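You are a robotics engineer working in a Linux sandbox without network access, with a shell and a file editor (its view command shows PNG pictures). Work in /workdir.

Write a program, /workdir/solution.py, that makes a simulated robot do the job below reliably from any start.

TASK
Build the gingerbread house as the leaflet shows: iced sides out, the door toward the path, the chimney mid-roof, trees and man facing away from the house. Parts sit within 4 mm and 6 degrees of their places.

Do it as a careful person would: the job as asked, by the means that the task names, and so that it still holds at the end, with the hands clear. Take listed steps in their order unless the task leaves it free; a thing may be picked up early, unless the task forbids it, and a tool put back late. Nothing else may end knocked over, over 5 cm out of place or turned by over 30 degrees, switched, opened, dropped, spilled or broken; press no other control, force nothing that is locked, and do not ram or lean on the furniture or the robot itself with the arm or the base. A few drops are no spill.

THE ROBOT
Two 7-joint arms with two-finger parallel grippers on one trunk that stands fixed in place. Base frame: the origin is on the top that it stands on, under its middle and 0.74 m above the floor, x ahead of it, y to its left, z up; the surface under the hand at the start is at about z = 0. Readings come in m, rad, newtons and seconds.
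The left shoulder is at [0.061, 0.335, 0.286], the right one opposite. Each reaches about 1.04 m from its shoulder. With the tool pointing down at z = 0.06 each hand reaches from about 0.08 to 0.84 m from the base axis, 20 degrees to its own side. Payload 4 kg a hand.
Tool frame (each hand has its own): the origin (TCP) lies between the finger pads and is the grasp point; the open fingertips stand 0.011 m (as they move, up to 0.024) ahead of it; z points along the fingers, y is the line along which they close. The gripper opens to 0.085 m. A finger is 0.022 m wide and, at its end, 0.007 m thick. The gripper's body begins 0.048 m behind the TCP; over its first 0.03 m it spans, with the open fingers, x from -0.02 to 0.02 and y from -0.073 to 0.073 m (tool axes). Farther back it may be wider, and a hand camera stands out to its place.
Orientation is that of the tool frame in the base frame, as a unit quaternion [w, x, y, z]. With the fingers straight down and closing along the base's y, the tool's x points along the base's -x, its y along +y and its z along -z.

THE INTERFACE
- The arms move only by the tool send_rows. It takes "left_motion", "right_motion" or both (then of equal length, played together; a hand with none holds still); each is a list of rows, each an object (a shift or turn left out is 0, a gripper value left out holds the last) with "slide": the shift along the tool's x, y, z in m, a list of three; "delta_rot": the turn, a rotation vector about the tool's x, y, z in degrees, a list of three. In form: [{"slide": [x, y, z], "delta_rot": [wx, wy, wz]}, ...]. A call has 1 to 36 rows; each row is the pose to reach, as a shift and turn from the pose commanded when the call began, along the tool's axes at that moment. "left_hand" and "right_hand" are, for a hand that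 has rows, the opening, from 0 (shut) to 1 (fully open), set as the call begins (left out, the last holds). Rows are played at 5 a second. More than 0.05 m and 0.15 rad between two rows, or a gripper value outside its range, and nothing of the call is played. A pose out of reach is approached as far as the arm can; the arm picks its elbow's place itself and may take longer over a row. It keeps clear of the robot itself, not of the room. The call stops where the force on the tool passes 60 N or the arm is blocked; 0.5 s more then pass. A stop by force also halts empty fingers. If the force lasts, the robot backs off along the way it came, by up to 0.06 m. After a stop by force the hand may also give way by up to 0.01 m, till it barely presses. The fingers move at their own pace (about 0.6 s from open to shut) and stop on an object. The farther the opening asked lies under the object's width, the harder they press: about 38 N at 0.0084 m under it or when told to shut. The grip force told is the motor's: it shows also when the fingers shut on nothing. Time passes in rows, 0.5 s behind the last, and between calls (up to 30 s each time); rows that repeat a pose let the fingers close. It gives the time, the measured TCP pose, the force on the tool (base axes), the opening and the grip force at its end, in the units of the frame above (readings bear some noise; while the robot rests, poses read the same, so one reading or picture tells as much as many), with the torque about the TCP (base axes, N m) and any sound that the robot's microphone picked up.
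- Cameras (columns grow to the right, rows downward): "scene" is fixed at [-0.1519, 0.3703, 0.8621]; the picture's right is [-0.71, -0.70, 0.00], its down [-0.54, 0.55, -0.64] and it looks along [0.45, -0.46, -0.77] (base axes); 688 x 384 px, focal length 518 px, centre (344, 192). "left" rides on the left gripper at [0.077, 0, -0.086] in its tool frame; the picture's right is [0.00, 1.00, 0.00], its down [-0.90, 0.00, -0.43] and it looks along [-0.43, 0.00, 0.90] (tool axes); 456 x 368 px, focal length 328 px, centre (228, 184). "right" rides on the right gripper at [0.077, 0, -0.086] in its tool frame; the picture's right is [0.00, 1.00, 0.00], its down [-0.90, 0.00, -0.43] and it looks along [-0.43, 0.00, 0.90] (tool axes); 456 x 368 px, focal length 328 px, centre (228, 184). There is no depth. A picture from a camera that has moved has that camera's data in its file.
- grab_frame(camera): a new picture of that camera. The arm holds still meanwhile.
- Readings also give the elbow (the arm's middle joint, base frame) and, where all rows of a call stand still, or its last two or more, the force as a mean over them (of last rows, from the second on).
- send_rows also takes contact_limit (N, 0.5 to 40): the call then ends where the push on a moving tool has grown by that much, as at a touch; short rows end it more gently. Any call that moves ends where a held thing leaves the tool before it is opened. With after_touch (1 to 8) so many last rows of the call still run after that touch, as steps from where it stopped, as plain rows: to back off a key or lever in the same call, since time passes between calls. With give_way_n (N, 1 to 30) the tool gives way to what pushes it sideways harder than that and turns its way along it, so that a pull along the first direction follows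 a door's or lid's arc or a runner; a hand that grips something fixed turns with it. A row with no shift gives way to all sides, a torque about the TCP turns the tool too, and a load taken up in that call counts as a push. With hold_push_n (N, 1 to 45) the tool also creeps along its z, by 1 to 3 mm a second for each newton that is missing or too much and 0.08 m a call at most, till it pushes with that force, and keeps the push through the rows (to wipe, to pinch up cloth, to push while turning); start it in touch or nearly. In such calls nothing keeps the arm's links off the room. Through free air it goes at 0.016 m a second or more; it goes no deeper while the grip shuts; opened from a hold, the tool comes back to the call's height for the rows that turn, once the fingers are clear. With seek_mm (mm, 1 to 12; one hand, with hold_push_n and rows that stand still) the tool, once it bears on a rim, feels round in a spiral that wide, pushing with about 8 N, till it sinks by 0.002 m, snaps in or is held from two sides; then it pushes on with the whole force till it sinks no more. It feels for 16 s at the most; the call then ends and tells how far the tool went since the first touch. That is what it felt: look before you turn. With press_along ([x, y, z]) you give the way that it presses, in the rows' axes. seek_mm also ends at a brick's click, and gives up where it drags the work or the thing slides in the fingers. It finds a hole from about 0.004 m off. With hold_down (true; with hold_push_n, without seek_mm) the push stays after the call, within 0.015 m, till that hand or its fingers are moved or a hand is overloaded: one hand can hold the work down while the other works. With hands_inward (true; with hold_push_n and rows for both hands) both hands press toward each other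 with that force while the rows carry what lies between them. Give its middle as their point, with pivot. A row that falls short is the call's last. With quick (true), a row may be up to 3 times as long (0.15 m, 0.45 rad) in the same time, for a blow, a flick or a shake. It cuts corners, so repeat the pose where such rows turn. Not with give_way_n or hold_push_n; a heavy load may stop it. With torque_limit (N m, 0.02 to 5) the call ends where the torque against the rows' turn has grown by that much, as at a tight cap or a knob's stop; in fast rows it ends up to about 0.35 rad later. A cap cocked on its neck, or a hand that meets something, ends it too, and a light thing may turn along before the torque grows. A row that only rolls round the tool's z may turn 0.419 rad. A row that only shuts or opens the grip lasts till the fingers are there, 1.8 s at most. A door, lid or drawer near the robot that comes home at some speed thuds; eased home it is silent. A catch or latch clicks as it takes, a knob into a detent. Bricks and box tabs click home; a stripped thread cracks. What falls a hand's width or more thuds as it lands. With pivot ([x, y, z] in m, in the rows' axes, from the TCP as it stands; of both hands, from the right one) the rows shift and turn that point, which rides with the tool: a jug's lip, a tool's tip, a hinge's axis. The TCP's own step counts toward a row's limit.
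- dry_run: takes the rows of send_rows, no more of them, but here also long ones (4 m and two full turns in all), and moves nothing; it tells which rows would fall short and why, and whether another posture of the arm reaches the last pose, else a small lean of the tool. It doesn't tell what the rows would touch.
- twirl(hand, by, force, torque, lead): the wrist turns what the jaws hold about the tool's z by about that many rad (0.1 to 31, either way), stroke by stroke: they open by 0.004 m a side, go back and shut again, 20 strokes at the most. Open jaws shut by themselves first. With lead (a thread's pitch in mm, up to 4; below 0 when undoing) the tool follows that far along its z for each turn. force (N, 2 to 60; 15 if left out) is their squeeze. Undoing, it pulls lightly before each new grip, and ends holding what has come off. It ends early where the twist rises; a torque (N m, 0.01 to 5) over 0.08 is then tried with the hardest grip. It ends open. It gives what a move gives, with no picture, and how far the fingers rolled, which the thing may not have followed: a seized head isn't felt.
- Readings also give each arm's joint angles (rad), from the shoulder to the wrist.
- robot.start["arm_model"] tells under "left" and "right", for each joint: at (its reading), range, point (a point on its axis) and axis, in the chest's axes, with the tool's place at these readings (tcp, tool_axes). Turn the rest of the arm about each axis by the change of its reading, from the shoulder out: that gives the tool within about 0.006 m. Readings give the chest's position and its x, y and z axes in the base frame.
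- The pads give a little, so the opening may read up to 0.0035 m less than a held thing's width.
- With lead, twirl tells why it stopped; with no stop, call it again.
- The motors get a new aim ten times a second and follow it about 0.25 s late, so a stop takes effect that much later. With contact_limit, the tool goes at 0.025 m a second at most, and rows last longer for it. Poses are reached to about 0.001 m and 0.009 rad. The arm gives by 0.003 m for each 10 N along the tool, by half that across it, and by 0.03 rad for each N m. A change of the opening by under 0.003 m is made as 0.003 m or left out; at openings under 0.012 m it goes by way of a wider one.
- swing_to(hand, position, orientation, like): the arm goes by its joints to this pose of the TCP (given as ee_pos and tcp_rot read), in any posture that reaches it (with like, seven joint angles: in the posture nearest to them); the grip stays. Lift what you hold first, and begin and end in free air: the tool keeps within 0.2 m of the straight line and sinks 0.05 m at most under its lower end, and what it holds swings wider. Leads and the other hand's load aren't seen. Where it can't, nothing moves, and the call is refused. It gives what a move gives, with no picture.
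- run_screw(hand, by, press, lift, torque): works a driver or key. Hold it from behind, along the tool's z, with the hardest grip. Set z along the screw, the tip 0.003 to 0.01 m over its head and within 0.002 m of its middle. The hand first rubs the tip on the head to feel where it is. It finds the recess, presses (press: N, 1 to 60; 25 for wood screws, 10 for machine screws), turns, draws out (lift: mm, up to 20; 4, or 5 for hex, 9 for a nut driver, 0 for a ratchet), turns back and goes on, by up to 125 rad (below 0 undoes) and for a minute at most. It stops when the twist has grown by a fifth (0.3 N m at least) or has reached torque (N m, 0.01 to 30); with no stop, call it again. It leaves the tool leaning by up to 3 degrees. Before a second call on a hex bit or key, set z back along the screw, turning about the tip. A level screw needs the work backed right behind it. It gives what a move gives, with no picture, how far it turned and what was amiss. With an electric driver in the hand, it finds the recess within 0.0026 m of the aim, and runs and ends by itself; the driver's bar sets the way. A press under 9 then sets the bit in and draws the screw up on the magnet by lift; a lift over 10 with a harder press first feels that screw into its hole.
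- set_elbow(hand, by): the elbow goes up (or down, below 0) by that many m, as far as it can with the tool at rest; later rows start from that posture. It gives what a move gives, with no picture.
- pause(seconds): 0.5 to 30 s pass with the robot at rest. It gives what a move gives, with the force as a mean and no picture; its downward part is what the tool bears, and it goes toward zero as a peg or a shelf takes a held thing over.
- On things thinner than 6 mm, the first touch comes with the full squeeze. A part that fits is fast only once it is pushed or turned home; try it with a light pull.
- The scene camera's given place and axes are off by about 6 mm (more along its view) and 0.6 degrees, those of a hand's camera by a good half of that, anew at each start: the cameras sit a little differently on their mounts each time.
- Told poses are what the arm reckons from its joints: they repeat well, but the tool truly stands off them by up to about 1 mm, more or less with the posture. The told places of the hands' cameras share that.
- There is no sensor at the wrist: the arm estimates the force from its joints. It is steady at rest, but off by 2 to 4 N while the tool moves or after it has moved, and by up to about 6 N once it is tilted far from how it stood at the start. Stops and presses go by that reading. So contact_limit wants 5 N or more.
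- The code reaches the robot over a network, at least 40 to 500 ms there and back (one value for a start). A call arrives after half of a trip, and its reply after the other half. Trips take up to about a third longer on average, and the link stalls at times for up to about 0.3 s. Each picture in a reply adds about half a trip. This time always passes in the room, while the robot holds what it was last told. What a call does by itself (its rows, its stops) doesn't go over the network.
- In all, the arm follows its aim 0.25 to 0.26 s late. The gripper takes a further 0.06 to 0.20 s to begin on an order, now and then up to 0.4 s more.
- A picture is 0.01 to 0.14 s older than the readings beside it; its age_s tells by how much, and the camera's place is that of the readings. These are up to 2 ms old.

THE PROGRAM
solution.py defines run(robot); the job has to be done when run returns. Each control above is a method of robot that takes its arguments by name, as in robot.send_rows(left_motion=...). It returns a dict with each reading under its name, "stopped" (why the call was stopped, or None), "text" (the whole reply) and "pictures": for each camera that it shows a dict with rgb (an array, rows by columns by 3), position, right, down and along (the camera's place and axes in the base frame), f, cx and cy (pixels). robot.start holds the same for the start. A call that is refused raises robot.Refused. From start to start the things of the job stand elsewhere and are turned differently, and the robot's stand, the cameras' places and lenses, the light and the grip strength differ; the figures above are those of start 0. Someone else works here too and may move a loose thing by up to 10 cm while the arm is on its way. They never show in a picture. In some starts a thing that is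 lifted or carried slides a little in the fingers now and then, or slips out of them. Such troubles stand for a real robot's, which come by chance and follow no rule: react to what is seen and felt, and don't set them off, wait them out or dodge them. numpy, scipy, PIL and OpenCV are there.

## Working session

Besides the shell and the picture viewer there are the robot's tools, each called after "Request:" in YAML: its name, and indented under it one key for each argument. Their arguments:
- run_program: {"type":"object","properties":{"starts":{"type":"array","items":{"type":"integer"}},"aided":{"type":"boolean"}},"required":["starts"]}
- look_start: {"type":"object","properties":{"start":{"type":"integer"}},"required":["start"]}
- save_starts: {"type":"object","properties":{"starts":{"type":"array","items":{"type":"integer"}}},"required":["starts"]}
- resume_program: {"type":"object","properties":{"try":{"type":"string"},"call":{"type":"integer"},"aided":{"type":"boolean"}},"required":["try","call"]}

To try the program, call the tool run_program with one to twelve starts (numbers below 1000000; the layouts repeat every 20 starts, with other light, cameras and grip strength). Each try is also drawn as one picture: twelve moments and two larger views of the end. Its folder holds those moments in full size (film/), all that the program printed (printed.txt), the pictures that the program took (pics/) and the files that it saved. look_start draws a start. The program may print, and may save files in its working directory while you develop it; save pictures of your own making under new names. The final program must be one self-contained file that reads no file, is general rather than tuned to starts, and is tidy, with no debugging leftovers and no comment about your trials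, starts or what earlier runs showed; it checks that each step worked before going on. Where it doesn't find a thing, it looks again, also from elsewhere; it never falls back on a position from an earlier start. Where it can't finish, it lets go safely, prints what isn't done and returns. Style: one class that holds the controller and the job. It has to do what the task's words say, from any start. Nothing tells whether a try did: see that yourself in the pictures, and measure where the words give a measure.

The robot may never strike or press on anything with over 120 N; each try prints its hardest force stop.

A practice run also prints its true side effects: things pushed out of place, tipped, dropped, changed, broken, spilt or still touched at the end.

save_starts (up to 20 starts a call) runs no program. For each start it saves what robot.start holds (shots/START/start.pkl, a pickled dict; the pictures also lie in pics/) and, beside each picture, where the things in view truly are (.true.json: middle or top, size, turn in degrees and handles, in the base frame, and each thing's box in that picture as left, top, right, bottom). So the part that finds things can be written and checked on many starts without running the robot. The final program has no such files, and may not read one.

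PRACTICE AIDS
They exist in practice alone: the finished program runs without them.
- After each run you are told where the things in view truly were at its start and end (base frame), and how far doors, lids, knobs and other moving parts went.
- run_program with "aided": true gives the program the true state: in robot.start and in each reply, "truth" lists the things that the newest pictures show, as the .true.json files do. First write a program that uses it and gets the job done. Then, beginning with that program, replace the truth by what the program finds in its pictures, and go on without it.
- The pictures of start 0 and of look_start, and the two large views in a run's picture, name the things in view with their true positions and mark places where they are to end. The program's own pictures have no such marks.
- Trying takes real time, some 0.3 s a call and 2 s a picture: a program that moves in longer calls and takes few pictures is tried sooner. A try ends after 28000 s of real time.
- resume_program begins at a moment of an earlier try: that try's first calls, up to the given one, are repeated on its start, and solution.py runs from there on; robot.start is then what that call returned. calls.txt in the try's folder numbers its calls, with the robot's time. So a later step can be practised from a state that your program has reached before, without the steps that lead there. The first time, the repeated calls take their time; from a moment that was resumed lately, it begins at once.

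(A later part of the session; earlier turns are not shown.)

```bash
cd /workdir && cat src/c_render.py src/d_vision.py
```

```text
# ---------------------------------------------------------------- drawing what a camera should see


def project(view, points):
    """Pixels of points that are given in the camera's axes."""
    return points[..., :2] / np.maximum(points[..., 2:], 1.0) * view.focal + view.centre


def blank(size):
    """A drawing holds, for each pixel, the inverse depth and a value: mostly the colour."""
    return SimpleNamespace(near=np.zeros(size, np.float32), value=np.full(size, UNKNOWN, np.int16))


def copied(drawing):
    return SimpleNamespace(near=drawing.near.copy(), value=drawing.value.copy())


def cut_at_lens(corners):
    kept = []
    for a, b in zip(corners, np.roll(corners, -1, axis=0)):
        if a[2] >= 10:
            kept.append(a)
        if (a[2] >= 10) != (b[2] >= 10):
            kept.append(a + (b - a) * (10 - a[2]) / (b[2] - a[2]))
    return np.array(kept)


def draw(drawing, view, shape, pose, values=None):
    """Adds the shape at that pose to the drawing, behind what is nearer."""
    seen = inv(view.pose) @ pose
    points, normals = moved(seen, shape.corners), shape.normals @ seen[:3, :3].T
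    first = shape.first[:-1]
    reach = (normals * points[first]).sum(axis=1)
    height, width = drawing.near.shape
    for i in np.flatnonzero((reach < -0.01) & (np.maximum.reduceat(points[:, 2], first) > 10)):
        corners = points[first[i]:shape.first[i + 1]]
        if corners[:, 2].min() < 10:
            corners = cut_at_lens(corners)
        pixels = project(view, corners)
        x0, y0 = np.maximum(pixels.min(axis=0), 0).astype(int)
        x1, y1 = np.minimum(pixels.max(axis=0) + 2, (width, height)).astype(int)
        if x0 >= x1 or y0 >= y1:
            continue
        inside = np.zeros((y1 - y0, x1 - x0), np.uint8)
        cv2.fillPoly(inside, [np.round((pixels - (x0, y0)) * 16).astype(np.int32)], 1, shift=4)
        a, b, c = normals[i] / reach[i] / (view.focal, view.focal, 1)
        near = a * (np.arange(x0, x1) - view.centre[0]) + b * (np.arange(y0, y1) - view.centre[1])[:, None] + c
        near = near.clip(1 / corners[:, 2].max(), 1 / corners[:, 2].min())
        front = (inside > 0) & (near > drawing.near[y0:y1, x0:x1])
        drawing.near[y0:y1, x0:x1][front] = near[front]
        drawing.value[y0:y1, x0:x1][front] = (shape.colours if values is None else values)[i]
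    return drawing


def with_skin(shape, spacing):
    """The shape with points spread over its surface, each with its normal, colour and area."""
    far, half = 1e4, int(np.abs(shape.corners - shape.middle).max() / spacing) + 2
    points, owners = [], []
    for side in (turn(), turn(x=180), turn(x=90), turn(x=-90), turn(y=90), turn(y=-90)):
        view = SimpleNamespace(pose=shift(*shape.middle) @ side @ shift(z=-far), focal=far / spacing,
                               centre=np.array([half, half]))
        drawing = draw(blank((2 * half, 2 * half)), view, shape, np.eye(4), np.arange(len(shape.faces)))
        rows, columns = np.nonzero(drawing.near)
        rays = np.c_[(np.c_[columns, rows] - half) / view.focal, np.ones(len(rows))]
        points.append(moved(view.pose, rays / drawing.near[rows, columns, None]))
        owners.append(drawing.value[rows, columns])
    owners = np.concatenate(owners)
    shape.skin = np.concatenate(points).clip(shape.corners.min(axis=0), shape.corners.max(axis=0))
    shape.skin_normals, shape.skin_colours = shape.normals[owners], shape.colours[owners]
    shape.skin_areas = spacing ** 2 / np.abs(shape.skin_normals).sum(axis=1)
    shape.cloud = np.r_[shape.edge_points, shape.skin[::5]]
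    return shape


@lru_cache
def shape_of(kind):
    faces = {"wall": wall_faces, "door gable": lambda: gable_faces(True), "window gable": lambda: gable_faces(False),
             "roof": roof_faces, "chimney": chimney_faces, "tree": tree_faces, "man": man_faces,
             "cake": cake_faces, "board": board_faces}[kind]()
    return with_skin(make_shape(faces), {"cake": 2.5, "board": 3.5}.get(kind, 1.5))


@lru_cache
def hand_shape(opening):
    return make_shape([face for box in gripper_blocks(opening) for face in block(*box, BLACK)])

# ---------------------------------------------------------------- fitting shapes to pictures

# For each colour: log(red / green) and log(green / blue) against white, and their spread.
TINTS = np.array([(.44, .44, .12), (0, 0, .08), (.95, .07, .22), (-.5, .5, .25), (.2, .9, .2),
                  (.3, -.05, .11), (.19, .3, .08), (-.14, -.05, .06)], np.float32)


def white_of(rgb):
    pixels = rgb.reshape(-1, 3)
    darkest = pixels.min(axis=1)
    return np.median(pixels[darkest >= np.percentile(darkest, 90)], axis=0)


def colour_shares(balanced):
    """How much each pixel looks like each colour: one plane for each."""
    red, green, blue = np.log(cv2.GaussianBlur(balanced, (0, 0), 0.7) + 0.04).transpose(2, 0, 1)
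    u, v, spread = TINTS.T[..., None, None]
    shares = (1 + ((red - green - u) ** 2 + (green - blue - v) ** 2) / spread ** 2) ** -3
    shares /= shares.sum(axis=0)
    dark = ((-1.0 - red) / 0.3).clip(0, 1) * shares[WHITE]
    shares[WHITE] -= dark
    return np.concatenate([shares, [dark, 0 * dark]])


def lookup(plane, pixels, *first):
    """What the plane holds at these pixels, or at its border for those outside."""
    columns = np.rint(pixels[..., 0]).astype(int).clip(0, plane.shape[-1] - 1)
    rows = np.rint(pixels[..., 1]).astype(int).clip(0, plane.shape[-2] - 1)
    return plane[(*first, rows, columns)]


def in_picture(view, pixels, margin=0):
    return (np.abs(pixels - view.centre) < view.centre - margin).all(axis=-1)


def match_edges(view, backdrop, shape, pose, reach):
    """Looks up to reach pixels to both sides of the shape's visible edges for the picture's edges."""
    drawing = draw(copied(backdrop), view, shape, pose)
    seen = inv(view.pose) @ pose
    points = moved(seen, shape.edge_points)
    pixels = project(view, points)
    facing = np.einsum("nkj,nj->nk", shape.edge_normals @ seen[:3, :3].T, points) < 0
    bend = (shape.edge_normals[:, 0] * shape.edge_normals[:, 1]).sum(axis=1)
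    crease = facing.all(axis=1) & (bend < 0.7)
    outline = (facing[:, 0] != facing[:, 1]) | (facing.all(axis=1) & (bend > 0.9999))
    way = project(view, points + shape.edge_ways @ seen[:3, :3].T) - pixels
    across = way[:, ::-1] * (1, -1) / (norm(way, axis=1, keepdims=True) + 1e-9)
    gap = across * np.where(crease, 2.5, 1.5)[:, None]
    before, after = lookup(drawing.value, pixels - gap), lookup(drawing.value, pixels + gap)
    farthest = lookup(cv2.erode(drawing.near, np.ones((3, 3))), pixels)
    hand = lookup(cv2.dilate(np.uint8(drawing.value == BLACK), np.ones((5, 5))), pixels)
    use = ((outline | (crease & (before == after))) & (farthest * (points[:, 2] - 1.5) < 1) & (hand == 0)
           & (points[:, 2] > 20) & in_picture(view, pixels, 4))
    if not use.any():
        return None
    pixels, across, before, after = pixels[use], across[use], before[use, None], after[use, None]
    steps = np.arange(-reach - 2, reach + 3)
    line = (pixels[:, None] + across[:, None] * steps[:, None]).astype(np.float32)
    rgb = cv2.remap(view.rgb, line, None, cv2.INTER_LINEAR, borderMode=cv2.BORDER_REPLICATE)
    contrast = norm(rgb[:, 2:] - rgb[:, :-2], axis=2)
    own = lookup(view.shares, line, before)
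    lead = own - lookup(view.shares, line, after)
    change = ((lead[:, :-4] + lead[:, 1:-3] - lead[:, 3:-1] - lead[:, 4:]) / 2).clip(0, 1)
    shading = 0.3 * np.minimum(own[:, :-4], own[:, 4:]) * (np.abs(steps[2:-2]) < 4)
    best = (np.maximum(change, shading) * contrast[:, 1:-1] / (1 + (steps[2:-2] / reach) ** 2)).argmax(axis=1)
    rows = np.arange(len(best))
    low, peak, high = (contrast[rows, best + i] for i in range(3))
    fraction = ((high - low) / (2 * np.maximum(2 * peak - low - high, 1e-4))).clip(-1, 1)
    return SimpleNamespace(points=shape.edge_points[use], across=across, alike=(before == after)[:, 0],
                           found=pixels + across * (best - reach + fraction)[:, None],
                           good=np.where(change[rows, best] > 0.4, 1, 0.4 * (shading[rows, best] > 0.12)) * (peak > 0.04),
                           weight=np.minimum(norm(way[use], axis=1) * shape.edge_lengths[use], 4) / 4)


def edge_misses(view, match, pose):
    """By how many pixels the edges miss, and how that changes with the pose, the camera's pose and the thickness."""
    seen = inv(view.pose) @ pose
    points = moved(seen, match.points)
    misses = ((match.found - project(view, points)) * match.across).sum(axis=1)
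    slope = np.c_[match.across, -(match.across * points[:, :2]).sum(axis=1) / points[:, 2]] * view.focal / points[:, 2:]
    own = slope @ seen[:3, :3]
    return misses, np.c_[own, np.radians(np.cross(match.points, own)), -slope, -np.radians(np.cross(points, slope)),
                         own[:, 1] * match.points[:, 1]]


def fit(views, backdrops, shape, pose, spread, reaches=(8, 5, 3, 2), mount_spread=(1e-4,) * 6, squeeze=(0.0, 1e-4)):
    """Moves the shape till its edges lie on the pictures' edges.

    spread is how far the six numbers of the pose may be off, and mount_spread the same for the camera on
    its mount. squeeze is the shape's change of size along its y, and its spread. In the result, support
    is the share of the outline that the pictures bear out, and length how much of it they show.
    """
    start, mount, squash, cameras = pose, np.zeros(6), squeeze[0], [view.pose for view in views]
    views = [SimpleNamespace(**vars(view)) for view in views]
    stiffness = np.r_[spread, mount_spread, squeeze[1]] ** -2.0
    support = length = 0.0
    for reach in reaches:
        pairs = [(view, match_edges(view, backdrop, shape, pose * (1, 1 + squash, 1, 1), reach))
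                 for view, backdrop in zip(views, backdrops)]
        pairs = [pair for pair in pairs if pair[1]]
        if not pairs:
            break
        good, alike, weight = (np.concatenate([vars(match)[name] for _, match in pairs])
                               for name in ("good", "alike", "weight"))
        for tolerance in (reach, reach / 2, reach / 3):
            misses, slopes = map(np.concatenate, zip(*(edge_misses(view, match, pose * (1, 1 + squash, 1, 1))
                                                       for view, match in pairs)))
            trusted = slopes.T * good * weight / (1 + (misses / tolerance) ** 2) ** 2 / max(tolerance, 1.5) ** 2
            step = np.linalg.solve(trusted @ slopes + np.diag(stiffness),
                                   trusted @ misses - stiffness * np.r_[offset(start, pose), mount, squash - squeeze[0]])
            pose, mount, squash = pose @ nudge(step[:6]), mount + step[6:12], squash + step[12]
            for view, camera in zip(views, cameras):
                view.pose = camera @ nudge(mount)
        length = weight[~alike].sum()
        borne = good * weight * (np.abs(misses) < 1.5)
        support = borne[~alike].sum() / (length + 1)
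        support += 0.5 * (borne[alike].sum() - 0.2 * weight[alike].sum()) / (weight.sum() + 1)
    return SimpleNamespace(pose=pose, mount=nudge(mount), squash=squash, support=support, length=length)


# ---------------------------------------------------------------- finding things anywhere

# What a spot of a thing's colour (row) scores on a pixel of each colour (column).
SCORES = np.array([[1, -1, -.3, -.3, -.3, -1, -.2, -1, -.1], [-.3, .5, -.3, -.3, 0, -.5, .3, -1, 0],
                   [-1.5, -1, 3, -1, -1, 0, -1, -1, 0], [-1, -1, -1, 1.5, -.5, -1, -.3, -.7, 0],
                   [-1.5, -.5, -1, -1, 3, -1, 1, -1, 0], [-1, -1, 0, -1, -1, 5, -1, -1, 0],
                   [0, -1, -1, -1, 0, -1, 1, -1, 0], [0, -1, 0, 0, 0, -1, -.5, 1, 0]], np.float32)
LYING = [turn(x=90), turn(x=-90)]
RESTING = {"roof": [turn(x=-90), turn(x=-90), turn(x=68), turn(x=110)], "cake": [turn()], "board": [turn()],
           "chimney": [turn(), turn(), turn(x=180), turn(y=90), turn(y=-90)] + LYING}
BOARDS = ("cake", "board")


def score_planes(view, backdrop=None):
    """For each colour of a thing, what it scores where. Gingerbread that the backdrop explains gives nothing."""
    planes = np.tensordot(SCORES, view.shares[:UNKNOWN], 1)
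    if backdrop:
        explained = cv2.dilate(np.uint8(np.isin(backdrop.value, (BROWN, RED, GREEN, YELLOW))), np.ones((3, 3)))
        planes[BROWN] = np.where(explained, np.minimum(planes[BROWN], 0), planes[BROWN])
    return planes


def agreement(views, backdrops, planes, shape, poses, count=2000):
    """For each pose: how many mm^2 of the shape the pictures' colours speak for, and how many they show."""
    spots, areas = [], []
    for colour in np.unique(shape.skin_colours):
        those = np.flatnonzero(shape.skin_colours == colour)
        some = np.random.default_rng(0).permutation(those)[:int(count * (0.1 + len(those) / len(shape.skin)))]
        spots.append(some)
        areas.append(shape.skin_areas[some] * len(those) / len(some))
    spots, areas = np.concatenate(spots), np.concatenate(areas)
    skin, normals, colours = shape.skin[spots], shape.skin_normals[spots], shape.skin_colours[spots]
    gain, shown = np.zeros(len(poses)), np.zeros(len(poses))
    for view, backdrop, plane in zip(views, backdrops, planes):
        seen = inv(view.pose) @ poses
        points = skin @ seen[:, :3, :3].transpose(0, 2, 1) + seen[:, None, :3, 3]
        eye = -np.einsum("nij,ni->nj", seen[:, :3, :3], seen[:, :3, 3])
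        facing = ((eye @ normals.T - (skin * normals).sum(axis=1)) / norm(eye - shape.middle, axis=1)[:, None]).clip(0)
        pixels = project(view, points)
        clear = in_picture(view, pixels) & (lookup(backdrop.near, pixels) * (points[..., 2] - 3) < 1)
        weight = areas * facing * clear * (points[..., 2] > 20)
        gain += (weight * lookup(plane, pixels, colours)).sum(axis=1)
        shown += weight.sum(axis=1)
    return gain, shown


def likely_spots(views, backdrops, planes, grid, colour):
    """The points of the grid that have that colour, unexplained, in the pictures that show them."""
    votes = np.zeros(len(grid))
    for view, backdrop, plane in zip(views, backdrops, planes):
        points = moved(inv(view.pose), grid)
        pixels = project(view, points)
        shown = in_picture(view, pixels) & (lookup(backdrop.near, pixels) * points[:, 2] < 1) & (points[:, 2] > 20)
        fresh = lookup(cv2.blur(np.float32(plane[colour] > 0.4), (7, 7)), pixels) > 0.25
        empty = lookup(cv2.dilate(plane[colour], np.ones((7, 7))), pixels) < -0.5
        votes += shown * (fresh - 10.0 * empty)
    return grid[votes >= min(2, len(views))]


def seek(views, backdrops, planes, kind, colour, spots, ground, rng):
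    """Rough poses of that kind of thing with that colour at the spots, the best first.

    Many random poses are rated and the best of them bettered step by step. ground gives the height under points.
    """
    shape, count, level = shape_of(kind), 4000, kind in BOARDS
    feet = shape.corners[np.unique((shape.corners @ rng.normal(size=(3, 200))).argmax(axis=0))]

    def rated(rotations, middles, resting):
        poses = np.tile(np.eye(4), (len(middles), 1, 1))
        poses[:, :3, :3], poses[:, :3, 3] = rotations, middles - rotations @ shape.middle
        under = feet @ rotations.transpose(0, 2, 1) + poses[:, None, :3, 3]
        sunk = (ground(under) - under[..., 2]).max(axis=1)
        poses[:, 2, 3] += np.where(resting, sunk, np.maximum(sunk - 2, 0))
        return poses, agreement(views, backdrops, planes, shape, poses, 130)[0]

    usual = np.array(RESTING.get(kind, [turn(), turn()] + LYING))[:, :3, :3]
    rotations = (Rotation.from_rotvec(np.outer(rng.uniform(0, 2 * np.pi, count), (0, 0, 1))).as_matrix()
                 @ usual[rng.integers(len(usual), size=count)])
    resting = level | (rng.random(count) < 0.7)
    rotations = np.where(resting[:, None, None], rotations, Rotation.from_quat(rng.normal(size=(count, 4))).as_matrix())
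    arms = shape.middle - rng.choice(shape.skin[shape.skin_colours == colour], count)
    poses, gains = rated(rotations, rng.choice(spots, count) + np.einsum("nij,nj->ni", rotations, arms), resting)
    swing = 70 / max(norm(feet - shape.middle, axis=1).max(), 45)
    for size, kept in zip(np.geomspace(14, 1.2, 14), np.geomspace(150, 12, 14).astype(int)):
        order, brood = np.argsort(-gains)[:kept], 800 // kept
        poses, gains = poses[order], gains[order]
        parents = np.repeat(poses, brood, axis=0)
        steps = rng.normal(size=(len(parents), 6)) * size * rng.uniform(0.3, 1, (len(parents), 1))
        steps[level | (rng.random(len(steps)) < 0.5), 2:5] = 0
        turned = Rotation.from_rotvec(swing * steps[:, 3:], degrees=True).as_matrix() @ parents[:, :3, :3]
        children, marks = rated(turned, parents[:, :3, :3] @ shape.middle + parents[:, :3, 3] + steps[:, :3], level)
        best = marks.reshape(kept, brood).argmax(axis=1) + np.arange(kept) * brood
        better = marks[best] > gains
        poses[better], gains[better] = children[best[better]], marks[best[better]]
    distinct = []
    for pose in poses[np.argsort(-gains)]:
        if all(norm(offset(pose, other)) > 12 for other in distinct):
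            distinct.append(pose)
    return distinct[:4]


def look_alikes(kind, pose):
    """The pose and those in which the thing fills much the same room."""
    middle = shape_of(kind).middle * (0, 0, 1)
    turns = [turn(), turn(z=180)]
    if kind in ("wall", "roof", "man"):
        turns += [turn(x=180), turn(y=180)]
    if kind == "chimney":
        turns = [flip @ spin for flip in (turn(), turn(x=180)) for spin in (turn(), turn(z=90))]
    if kind == "cake":
        turns += [turn(z=90), turn(z=-90)]
    return [pose @ shift(*middle) @ change @ shift(*-middle) for change in turns]


def rated_fit(views, backdrops, planes, kind, guess, spread, reaches=(8, 5, 3, 2)):
    """A fit, with the share of its colours that the pictures bear out and its merit among rival fits."""
    found = fit(views, backdrops, shape_of(kind), guess, spread, reaches)
    gain, shown = (x[0] for x in agreement(views, backdrops, planes, shape_of(kind), found.pose[None]))
    found.kind, found.share, found.merit = kind, gain / (shown + 1), gain * (0.3 + found.support) if gain > 0 else gain
    found.sure = found.support > 0.55 and found.share > 0.2 and found.length > 12
    return found


def best_fit(views, backdrops, planes, kind, guesses):
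    """Fits the thing from each guess and then as its look-alikes, and keeps what the pictures bear out best."""
    spread = (10, 10, 1, 0.1, 0.1, 5) if kind in BOARDS else (6, 6, 6, 8, 8, 8)
    for reaches in ((12, 8, 5, 3), (5, 3, 2)):
        best = max((rated_fit(views, backdrops, planes, kind, guess, spread, reaches) for guess in guesses),
                   key=lambda found: found.merit)
        guesses = look_alikes(kind, best.pose)
    return best


def fit_held(view, backdrop, kind, grasp, opening):
    """The fit of a part that was held by that grasp: it may have slid along the pads or turned between them."""
    shape, pads = shape_of(kind), shift(z=fingertip(grasp.width) - 8)
    slips = (product((0, 5), range(-24, 25, 8), range(-48, 49, 6)) if grasp.knob else
             product(range(-12, 31, 6), [0], [0]) if grasp.face else product((-4, 0, 5), range(-40, 41, 5), [0]))
    guesses = np.array([view.tool @ pads @ shift(z=z) @ turn(y=tilt) @ turn(z=roll) for z, tilt, roll in slips])
    to_part = inv(grasp.pose @ pads)
    gains = agreement([view], [backdrop], [score_planes(view, backdrop)], shape, guesses @ to_part, 600)[0]
    from_pads = make_shape(placed(to_part, shape.faces))
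    spread = (2, 0.5, 6, 0.7, 2, 0.7) if grasp.face else (4, 1, 4, 6, 6, 6)
    squeeze = (min(opening / grasp.width, 1) - 1.01, 0.04)
    best = max((fit([view], [backdrop], from_pads, guesses[i], spread, squeeze=squeeze) for i in np.argsort(-gains)[:8]),
               key=lambda found: found.support)
    best.pose = best.pose @ to_part
    return best
```

```bash
cd /workdir && cat src/e_arms.py
```

```text
# ---------------------------------------------------------------- arms and grasps

CAMERA = frame(np.array([[0, -0.9028, -0.4301], [1, 0, 0], [0, -0.4301, 0.9028]]), (76.8, 0, -86.1))


def true_rotation(columns):
    return Rotation.from_matrix(np.transpose(columns)).as_matrix()


def arm_of(start, name):
    model = start["arm_model"][name]
    chest = frame(true_rotation(start["chest axes"]), 1000 * np.array(start["chest position"]))
    axes = np.array(model["axis"]) @ chest[:3, :3].T
    return SimpleNamespace(at=np.array(model["at"]), limits=np.array(model["range"]), side=1 if name == "left" else -1,
                           points=moved(chest, 1000 * np.array(model["point"])), axes=axes / norm(axes, axis=1)[:, None],
                           tool=chest @ frame(true_rotation(model["tool_axes"]), 1000 * np.array(model["tcp"])))


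def forward(arm, joints):
    """For rows of joint angles: the tool's poses, and each joint's point and axis."""
    poses, points, axes = np.tile(np.eye(4), (len(joints), 1, 1)), [], []
    for point, axis, angles in zip(arm.points, arm.axes, (joints - arm.at).T):
        points.append(poses[:, :3, :3] @ point + poses[:, :3, 3])
        axes.append(poses[:, :3, :3] @ axis)
        step = np.tile(np.eye(4), (len(joints), 1, 1))
        step[:, :3, :3] = Rotation.from_rotvec(np.outer(angles, axis)).as_matrix()
        step[:, :3, 3] = point - step[:, :3, :3] @ point
        poses = poses @ step
    return poses @ arm.tool, np.stack(points, axis=1), np.stack(axes, axis=1)


def posture(arm, pose):
    """The strain of the easiest joint angles for that pose of the tool (infinite if out of reach), and those angles."""
    wrist = pose[:3, 3] - 310 * pose[:3, 2] - arm.points[1]
    joints = np.array([(-arm.side * np.arctan2(wrist[1], wrist[0]), 0.5, swivel, 1.7, 0, 1, 0)
                       for swivel in np.linspace(-1.05, 1.05, 7)])
    tools, _, axes = forward(arm, joints)
    joints[:, 6] = np.arctan2((np.cross(tools[:, :3, 0], pose[:3, 0]) * axes[:, 6]).sum(axis=1), tools[:, :3, 0] @ pose[:3, 0])
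    free = [0, 1, 3, 4, 5, 6]
    for _ in range(30):
        tools, points, axes = forward(arm, joints)
        twist = Rotation.from_matrix(pose[:3, :3] @ tools[:, :3, :3].transpose(0, 2, 1)).as_rotvec()
        error = np.c_[pose[:3, 3] - tools[:, :3, 3], 300 * twist]
        if np.abs(error).max() < 0.2:
            break
        slopes = np.concatenate([np.cross(axes, tools[:, None, :3, 3] - points), 300 * axes], axis=2)[:, free]
        step = (slopes @ np.linalg.solve(slopes.transpose(0, 2, 1) @ slopes + 100 * np.eye(6), error[..., None]))[..., 0]
        joints[:, free] += step * np.minimum(1, 0.5 / (np.abs(step).max(axis=1, keepdims=True) + 1e-9))
    joints = (joints + np.pi) % (2 * np.pi) - np.pi
    spare = np.minimum(joints - arm.limits[:, 0], arm.limits[:, 1] - joints)
    strain = 0.3 * joints[:, 2] ** 2 + 0.1 * joints[:, 4] ** 2 + 20 * ((0.35 - spare).clip(0) ** 2).sum(axis=1)
    strain[(spare.min(axis=1) < 0.05) | (np.abs(error).max(axis=1) > 1)] = np.inf
    return strain.min(), joints[strain.argmin()]


@lru_cache
def hand_cloud(opening):
    shape = hand_shape(opening)
    return np.r_[np.unique(shape.corners, axis=0), shape.edge_points[::3]]


def hand_gap(pose, opening, cloud):
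    """How far the hand at that pose keeps from the points, up to 25 mm."""
    boxes, points = gripper_blocks(opening), moved(inv(pose), cloud)
    points = points[(points[:, 2] < 50) & (np.abs(points[:, 0] - 20) < 105) & (np.abs(points[:, 1]) < 100)]
    outside = np.maximum(boxes[:, None, 0::2] - points, points - boxes[:, None, 1::2]).clip(0)
    return np.sqrt((outside ** 2).sum(axis=2).min(initial=25 ** 2))


@lru_cache
def grasps_of(kind):
    """The ways to hold that kind of part, the surest first. A grasp's pose is the tool's in the part's frame."""
    shape, grasps = shape_of(kind), []
    x, y, z = np.eye(3)

    def add(tip, way, closing, width, cost, hold):
        for side in (closing, -closing):
            pose = frame(np.c_[np.cross(side, way), side, way], tip - fingertip(width) * way)
            opening = min(width + 14, 85)
            if hold == "knob" or hand_gap(pose, opening, shape.cloud) > 3:
                grasps.append(SimpleNamespace(pose=pose, width=width, opening=opening, cost=cost, face=hold == "face",
                                              knob=hold == "knob", shut=width - (1.3 if hold == "face" else 2.8)))

    def pinch(closing, width, angles, sides, depths, cost, hold):
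        """Grasps across the closing axis that come in from the top, turned by each angle about that axis."""
        faces = shape.skin[np.abs(shape.skin_normals @ closing) > 0.99]
        for angle, side, depth in product(angles, sides, depths):
            way = turn(*angle * closing)[:3, :3] @ -z
            along, across = faces @ way, (faces - shape.middle * z) @ np.cross(closing, way) - side
            lane = np.abs(across) < 11
            if lane.sum() < 40:
                continue
            reach = along[lane].min() + depth
            covered = (lane & (along < reach) & (along > reach - 22)).sum() * 1.5 ** 2 / 2
            tip = way * reach + np.cross(closing, way) * (side + (shape.middle * z) @ np.cross(closing, way))
            if covered > 9 * min(depth, 22) and not (kind == "roof" and norm(tip - (0, 0, 34)) < 22):
                add(tip, way, closing, width, cost + abs(angle) / 40 + abs(side) / 25 + (depths[0] - depth) / 15, hold)

    angles = sorted({*range(-150, 181, 30), -45, -15, 15, 45})
    if kind == "chimney":
        pinch(y, 23.8, angles, [0], (23, 16), 0, "body")
        pinch(x, 29.4, angles, [0], (23, 16), 0.5, "body")
        return sorted(grasps, key=lambda grasp: grasp.cost)
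    if kind == "roof":
        for angle in range(0, 180, 30):
            add(np.array([0, -4.5, 34]), y, turn(y=angle)[:3, :3] @ z, 18.6, np.sin(np.radians(angle)), "knob")
    pinch(y, 5.8, angles, [0] if kind in ("tree", "man") else (0, -15, 15, -30, 30), (40, 28, 16),
          4 if kind == "roof" else 0, "face")
    rims = {"wall": [((at, 0, 31.2), z, 62.4) for at in (0, -21, 21)], "roof": [((at, 0, 36), z, 71.4) for at in (0, -21, 21)],
            "tree": [((0, 0, 12), x, 39.4)], "man": [((0, 0, 6), x, 28), ((0, 0, 36.6), x, 38.8)]}
    for middle, closing, width in rims.get(kind, [((at, 0, 33.8), z, 67.6) for at in (-49, 49)]):
        for way, (depth, cost) in product((y, -y), ((7, 4), (1.5, 4.5))):
            add(middle + depth * way, way, closing, width, cost + abs(middle[0]) / 50, "edge")
    return sorted(grasps, key=lambda grasp: grasp.cost)
```

```bash
cd /workdir && sed -n 1,330p src/f_job.py
```

```text
# ---------------------------------------------------------------- the job

SLOPE = turn(x=-50) @ shift(0, -3, -73.2)
# The leaflet's steps: the part, its pose on the cake board, how far it slides down into place and
# on how many of the first steps it rests.
STEPS = [("wall", SLOTS["wall"][0], 9, 0), ("wall", SLOTS["wall"][1], 9, 0),
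         ("door gable", shift(y=-10), 63, 2), ("window gable", shift(y=70) @ turn(z=180), 63, 2),
         ("roof", shift(0, 30, 100) @ turn(z=90) @ SLOPE, 17, 4), ("roof", shift(0, 30, 100) @ turn(z=-90) @ SLOPE, 17, 4),
         ("chimney", shift(0, 30, 95.5), 12, 6),
         ("tree", SLOTS["tree"][0], 9, 0), ("tree", SLOTS["tree"][1], 9, 0), ("man", SLOTS["man"][0], 9, 0)]
FAMILIES = [("roof",), ("door gable", "window gable"), ("wall",), ("chimney",), ("tree", "man")]
BOARD_TOP, CAKE_TOP = 12.0, 22.0
HOVER = 70.0
TRIES = 5


class Setback(Exception):
    """A step did not go as planned."""


class HouseBuilder:
    def __init__(self, robot):
        self.robot = robot
        self.rng = np.random.default_rng(0)
        self.hands = [SimpleNamespace(name=name, arm=arm_of(robot.start, name), bias=np.zeros(3), mount=np.eye(4),
                                      tint=None, load=None, parked=False) for name in ("left", "right")]
        self.steps = [SimpleNamespace(kind=kind, entry=entry, rests_on=rests_on, part=None, tries=0,
                                      poses=[pose, pose @ turn(z=180)] if kind == "chimney" else [pose])
                      for kind, pose, entry, rests_on in STEPS]
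        self.parts = [SimpleNamespace(number=number, kind=step.kind, pose=None, last=None)
                      for number, step in enumerate(self.steps)]
        self.cake = self.board = None
        self.read(robot.start)

    # ------------------------------------------------------------ moving the hands

    def read(self, reply):
        for hand in self.hands:
            rotation = Rotation.from_quat(np.roll(reply[f"{hand.name}_tcp_rot"], -1)).as_matrix()
            hand.pose = frame(rotation, 1000 * np.array(reply[f"{hand.name}_ee_pos"]) + hand.bias)
            hand.joints = np.array(reply[f"{hand.name}_joint angles"])
            hand.opening = 1000 * reply[f"{hand.name}_gripper_width"]
            hand.squeeze = reply[f"{hand.name}_gripper_force"]
            if hand.load:
                hand.load.part.pose = hand.pose @ hand.load.pose

    def other(self, hand):
        return self.hands[hand is self.hands[0]]

    def play(self, hand, poses, **options):
        """Sends the tool through the poses. Tells whether it got to the last one without a touch."""
        hand.parked = False
        for first in range(0, len(poses), 20):
            some = poses[first:first + 20]
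            rows = [offset(hand.pose, pose) for pose in some + some[-1:]]
            motion = [{"slide": (row[:3] / 1000).tolist(), "delta_rot": row[3:].tolist()} for row in rows]
            reply = self.robot.send_rows(**{f"{hand.name}_motion": motion}, **options)
            self.read(reply)
            stop = reply["stopped"] or ""
            if hand.load and "left the tool" in stop:
                raise self.dropped(hand)
            if "contact_limit" in options and stop:
                return False
            if stop or norm(offset(hand.pose, some[-1])) > 6:
                raise Setback(f"the {hand.name} hand did not get where it was sent")
        return True

    def move(self, hand, pose, length=15.0, **options):
        return self.play(hand, between(hand.pose, pose, length), **options)

    def set_fingers(self, hand, opening):
        still = [{"slide": [0, 0, 0], "delta_rot": [0, 0, 0]}] * 3
        self.read(self.robot.send_rows(**{f"{hand.name}_motion": still, f"{hand.name}_hand": opening / 85}))

    def travel(self, hand, target):
        """Goes up as far as needed, across the way that the joints like, and down to the target."""
        strain, joints = posture(hand.arm, target)
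        if np.isinf(strain):
            raise Setback(f"the {hand.name} hand cannot reach where it should go")
        shares = np.linspace(0, 1, 25)
        path = forward(hand.arm, hand.joints + np.outer(shares, joints - hand.joints))[0]
        first, last = offset(path[0], hand.pose), offset(path[-1], target)
        path = np.array([pose @ nudge(first + share * (last - first)) for pose, share in zip(path, shares)])
        path[:, 2, 3] = np.linspace(hand.pose[2, 3], target[2, 3], len(path))
        lifts = self.lifts(self.bulk(hand), path)
        path[:, 2, 3] = path[:, 2, 3].clip((path[:, 2, 3] + lifts)[lifts > 0].max(initial=0))
        length, angle = (25, 5) if hand.load else (38, 6.5)
        self.play(hand, between(hand.pose, path[0], length) + paced(path, length, angle) + between(path[-1], target, length))

    def park(self, hand):
        if not hand.parked:
            side = hand.arm.side
            self.travel(hand, shift(270, 500 * side, 300) @ turn(z=130 * side) @ DOWN)
            hand.parked = True

    # ------------------------------------------------------------ the room for the hands

    def ground(self, points):
        """The height of the table or board under the points."""
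        heights = np.zeros(points.shape[:-1])
        for pose, half in ((self.board, (149, 329)), (self.cake, (99.5, 99.5))):
            if pose is not None:
                heights[(np.abs(moved(inv(pose), points)[..., :2]) < half).all(axis=-1)] = pose[2, 3]
        return heights

    def floor(self, points):
        """The ground, with a slope behind the parts board that keeps the hands off the leaflet."""
        if self.board is None:
            return self.ground(points)
        return np.maximum(self.ground(points), ((moved(inv(self.board), points)[..., 0] - 158) / 0.45).clip(0, 270))

    def things(self, without=()):
        """Kind and pose of the boards and of the parts whose places are known."""
        parts = [(part.kind, part.pose) for part in self.parts if all(part is not skipped for skipped in without)]
        return [(kind, pose) for kind, pose in [("board", self.board), ("cake", self.cake)] + parts if pose is not None]

    def obstacles(self, without=()):
        cloud = np.concatenate([np.zeros((0, 3))] + [moved(pose, shape_of(kind).cloud) for kind, pose in self.things(without)])
        return cloud[cloud[:, 2] > self.ground(cloud) + 2]

    def bulk(self, hand):
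        """Points all over the hand and its load, in the tool frame."""
        points = hand_cloud(round(hand.opening))
        return np.r_[points, moved(hand.load.pose, shape_of(hand.load.part.kind).cloud[::3])] if hand.load else points

    def lifts(self, points, poses):
        """How much higher each pose has to be for these points to keep 30 mm from everything."""
        corner, cell = np.array([-200, -800]), 5
        grid = np.mgrid[corner[0]:1000:cell, corner[1]:800:cell, 0:1].squeeze(3).transpose(1, 2, 0).astype(float)
        heights = self.floor(grid).clip(115 if any(part.pose is None for part in self.parts) else 0)

        def cells(cloud):
            index = ((cloud[..., :2] - corner) / cell).round().astype(int).clip(0, np.array(heights.shape) - 1)
            return index[..., 0], index[..., 1]

        cloud = self.obstacles([hand.load.part for hand in self.hands if hand.load])
        np.maximum.at(heights, cells(cloud), cloud[:, 2])
        heights = cv2.dilate(heights, cv2.getStructuringElement(cv2.MORPH_ELLIPSE, (11, 11)))
        clouds = np.array([moved(pose, points) for pose in poses])
        return (heights[cells(clouds)] + 30 - clouds[..., 2]).max(axis=1)

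    # ------------------------------------------------------------ looking

    def look(self, hand):
        picture = self.robot.grab_frame(camera=hand.name)["pictures"][hand.name]
        told = frame(true_rotation([picture[axis] for axis in ("right", "down", "along")]),
                     1000 * np.array(picture["position"]))
        tool = told @ inv(CAMERA)
        hand.bias, hand.pose = hand.bias + tool[:3, 3] - hand.pose[:3, 3], tool
        white = white_of(picture["rgb"])
        rgb = (picture["rgb"] / (white if hand.tint is None else hand.tint * white.mean())).astype(np.float32)
        return SimpleNamespace(pose=told @ hand.mount, tool=tool, focal=picture["f"], rgb=rgb, shares=colour_shares(rgb),
                               centre=np.array([picture["cx"], picture["cy"]]) - 0.5, tint=white / white.mean(),
                               hands=[(hand_shape(round(each.opening)), each.pose) for each in self.hands])

    def look_at(self, hand, point, distance, yaw, tilt=0.0):
        """A picture of the point from that far, or farther where things stand in the way; None if out of reach."""
        poses = [shift(*point) @ turn(z=yaw) @ turn(y=tilt) @ DOWN @ frame(CAMERA[:3, :3]) @ shift(z=-distance - more)
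                 @ inv(CAMERA) for more in range(0, 120, 20)]
        for pose, lift in zip(poses, self.lifts(self.bulk(hand), poses)):
            if lift <= 0 and np.isfinite(posture(hand.arm, pose)[0]):
                self.travel(hand, pose)
                return self.look(hand)
        return None

    def looks(self, hand, aims):
        """Pictures with the open hand; the aims' yaws count toward the hand's own side."""
        self.park(self.other(hand))
        if hand.opening < 80:
            self.set_fingers(hand, 85)
        views = [self.look_at(hand, point, distance, yaw * hand.arm.side, tilt) for point, distance, yaw, tilt in aims]
        return [view for view in views if view]

    def ring(self, hand):
        """Pictures of the cake board from three sides."""
        return self.looks(hand, [(self.cake[:3, 3], *aim) for aim in ((300, 90, 10), (240, 180, 10), (240, 0, 10))])

    def backdrops(self, views, things):
        """For each picture, a drawing of the hands and of these things."""
        drawings = []
        for view in views:
            drawings.append(blank(view.rgb.shape[:2]))
            for shape, pose in view.hands + [(shape_of(kind), pose) for kind, pose in things]:
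                draw(drawings[-1], view, shape, pose)
        return drawings

    def evidence(self, views, things):
        backdrops = self.backdrops(views, things)
        return views, backdrops, [score_planes(view, backdrop) for view, backdrop in zip(views, backdrops)]

    # ------------------------------------------------------------ knowing where things are

    def find_board(self, views, kind, colour, top, things):
        """The fit of the cake board or parts board, wherever it lies."""
        evidence = self.evidence(views, things)
        grid = np.mgrid[40:600:5, -450:450:5, 0:1].reshape(3, -1).T + (0, 0, top + 2)
        spots = likely_spots(*evidence, grid, colour)
        if not len(spots):
            return None
        bottom = top + shape_of(kind).corners[:, 2].min()
        guesses = seek(*evidence, kind, colour, spots, lambda points: np.full(points.shape[:-1], bottom), self.rng)
        found = best_fit(*evidence, kind, guesses)
        return levelled(found.pose, top) if found.support > 0.4 else None

    def find_cake(self, hand):
        for y, yaw in ((0, 90), (180, 90), (-180, 90), (0, 10), (0, 170)):
            views = self.looks(hand, [((320, y * hand.arm.side, 20), 380, yaw, 0)])
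            pose = self.find_board(views, "cake", PINK, CAKE_TOP, []) if views else None
            if pose is not None:
                return self.put_cake(pose)
        raise Setback("the cake board is not to be seen")

    def put_cake(self, pose):
        """Notes where the cake board lies, and with it all that stands on it."""
        for step in self.steps:
            if step.part:
                step.part.pose = pose @ inv(self.cake) @ step.part.pose
        self.cake = pose

    def calibrate(self, hand, views):
        """Finds how the camera truly sits on its mount from its pictures of the cake board. Tells whether they show it."""
        standing = [(step.kind, step.part.pose) for step in self.steps if step.part]
        found = fit(views, self.backdrops(views, standing), shape_of("cake"), self.cake, (5, 5, 0.3, 0.05, 0.05, 3),
                    (12, 8, 5, 3, 2), (4, 4, 4, 0.5, 0.5, 0.5) if hand.tint is None else (0.2, 0.2, 0.2, 0.02, 0.02, 0.02))
        if found.support < 0.55:
            return False
        self.put_cake(levelled(found.pose, CAKE_TOP))
        if hand.tint is None:
            hand.mount, hand.tint = found.mount, np.median([view.tint for view in views], axis=0)
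            for view in views:
                view.pose = view.pose @ found.mount
        return True

    def circle_cake(self, hand):
        """Pictures from around the cake board, which is looked for if it isn't where it was."""
        for attempt in range(3):
            if attempt or self.cake is None:
                self.find_cake(hand)
            views = self.ring(hand)
            if views and self.calibrate(hand, views):
                return views
        raise Setback("the cake board is not to be made out")

    def track_cake(self, views, step, without):
        """Measures the cake board anew, together with the parts that the step rests on."""
        under = self.steps[:step.rests_on]
        shape = make_shape(shape_of("cake").faces
                           + [face for each in under for face in placed(each.poses[0], shape_of(each.kind).faces)])
        things = [thing for thing in self.things([each.part for each in under] + without) if thing[0] != "cake"]
        found = fit(views, self.backdrops(views, things), shape, self.cake, (2, 2, 0.5, 0.1, 0.1, 1), (10, 6, 4, 2))
        if found.support < 0.55:
            raise Setback("the cake board or the house is not as it was")
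        self.put_cake(levelled(found.pose, CAKE_TOP))

    def refit(self, part, views, spread):
        planes = [score_planes(view) for view in views]
        return rated_fit(views, self.backdrops(views, self.things([part])), planes, part.kind, part.pose, spread)

    def miss(self, step, pose):
        """How far a part at that pose is from the step's place; up to 1 counts as there."""
        middle = shift(*shape_of(step.kind).middle)
        errors = [offset(self.cake @ goal @ middle, pose @ middle) for goal in step.poses]
        return min(max(norm(error[:3]) / 3.3, norm(error[3:]) / 5) for error in errors)

    def tick_off(self):
        for step in self.steps:
            step.part = next((part for part in self.parts if part.kind == step.kind and part.pose is not None
                              and self.miss(step, part.pose) <= 1), None)

    def covered(self, step):
        """Whether a part stands in its place on top of this step's."""
        return any(later.part and any(step is each for each in self.steps[:later.rests_on]) for later in self.steps)

    def confirm_parts(self, views):
        """Measures the known parts anew, from the top of the house down, and forgets those that are gone."""
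        standing = [step.part for step in self.steps[::-1] if step.part]
        for part in standing + [part for part in self.parts if all(part is not each for each in standing)]:
            if part.pose is None or any(step.part is part and self.covered(step) for step in self.steps):
                continue
            found = self.refit(part, views, (4, 4, 4, 4, 4, 4))
            if found.length > 12:
                part.last, part.pose = part.pose, found.pose if found.sure else None
                self.tick_off()

    def search_parts(self, views):
        """Looks for the missing parts in whatever gingerbread the known ones don't explain."""
        grid = np.mgrid[20:600:5, -450:450:5, 3:165:6].reshape(3, -1).T.astype(float)
        for family in 2 * [family for family in FAMILIES for part in self.parts if part.kind in family]:
            missing = {part.kind: part for part in self.parts if part.pose is None and part.kind in family}
            if not missing:
                continue
            evidence = self.evidence(views, self.things())
            grid = likely_spots(*evidence, grid, BROWN)
            guesses = [part.last for part in missing.values() if part.last is not None]
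            if len(grid):
                guesses += seek(*evidence, str(self.rng.choice(list(missing))), BROWN, grid, self.ground, self.rng)[:3]
            fits = [best_fit(*evidence, kind, guesses) for kind in missing if guesses]
            best = max((found for found in fits if found.sure), key=lambda found: found.merit, default=None)
            if best:
                missing[best.kind].pose = best.pose

    def tell_apart(self, views, parts):
        """With all the others drawn in, settles which way round each part is, and which of its family."""
        for family in FAMILIES:
            members = [part for part in parts if part.kind in family and part.pose is not None]
            fits = []
            for part in members:
                evidence = self.evidence(views, self.things([part]))
                fits.append({kind: best_fit(*evidence, kind, [part.pose]) for kind in family})
            best = max(permutations(part.kind for part in members),
                       key=lambda kinds: sum(found[kind].merit for found, kind in zip(fits, kinds)))
            for part, found, kind in zip(members, fits, best):
                part.kind, part.pose = kind, found[kind].pose if found[kind].sure else None

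    def take_stock(self, views):
        self.confirm_parts(views)
        missing = [part for part in self.parts if part.pose is None]
        self.search_parts(views)
        self.tell_apart(views, missing)
        self.tick_off()
        return all(part.pose is not None for part in self.parts)

    def survey(self):
        """Finds the boards and all parts; while one is missing, from more places."""
        views = []
        hands = sorted(self.hands, key=lambda hand: hand.parked)
        for hand in hands:
            y = hand.arm.side
            views += self.circle_cake(hand)
            views += self.looks(hand, [((320, 220 * y, 20), 380, 25, 0), ((320, 200 * y, 20), 380, 90, 0),
```

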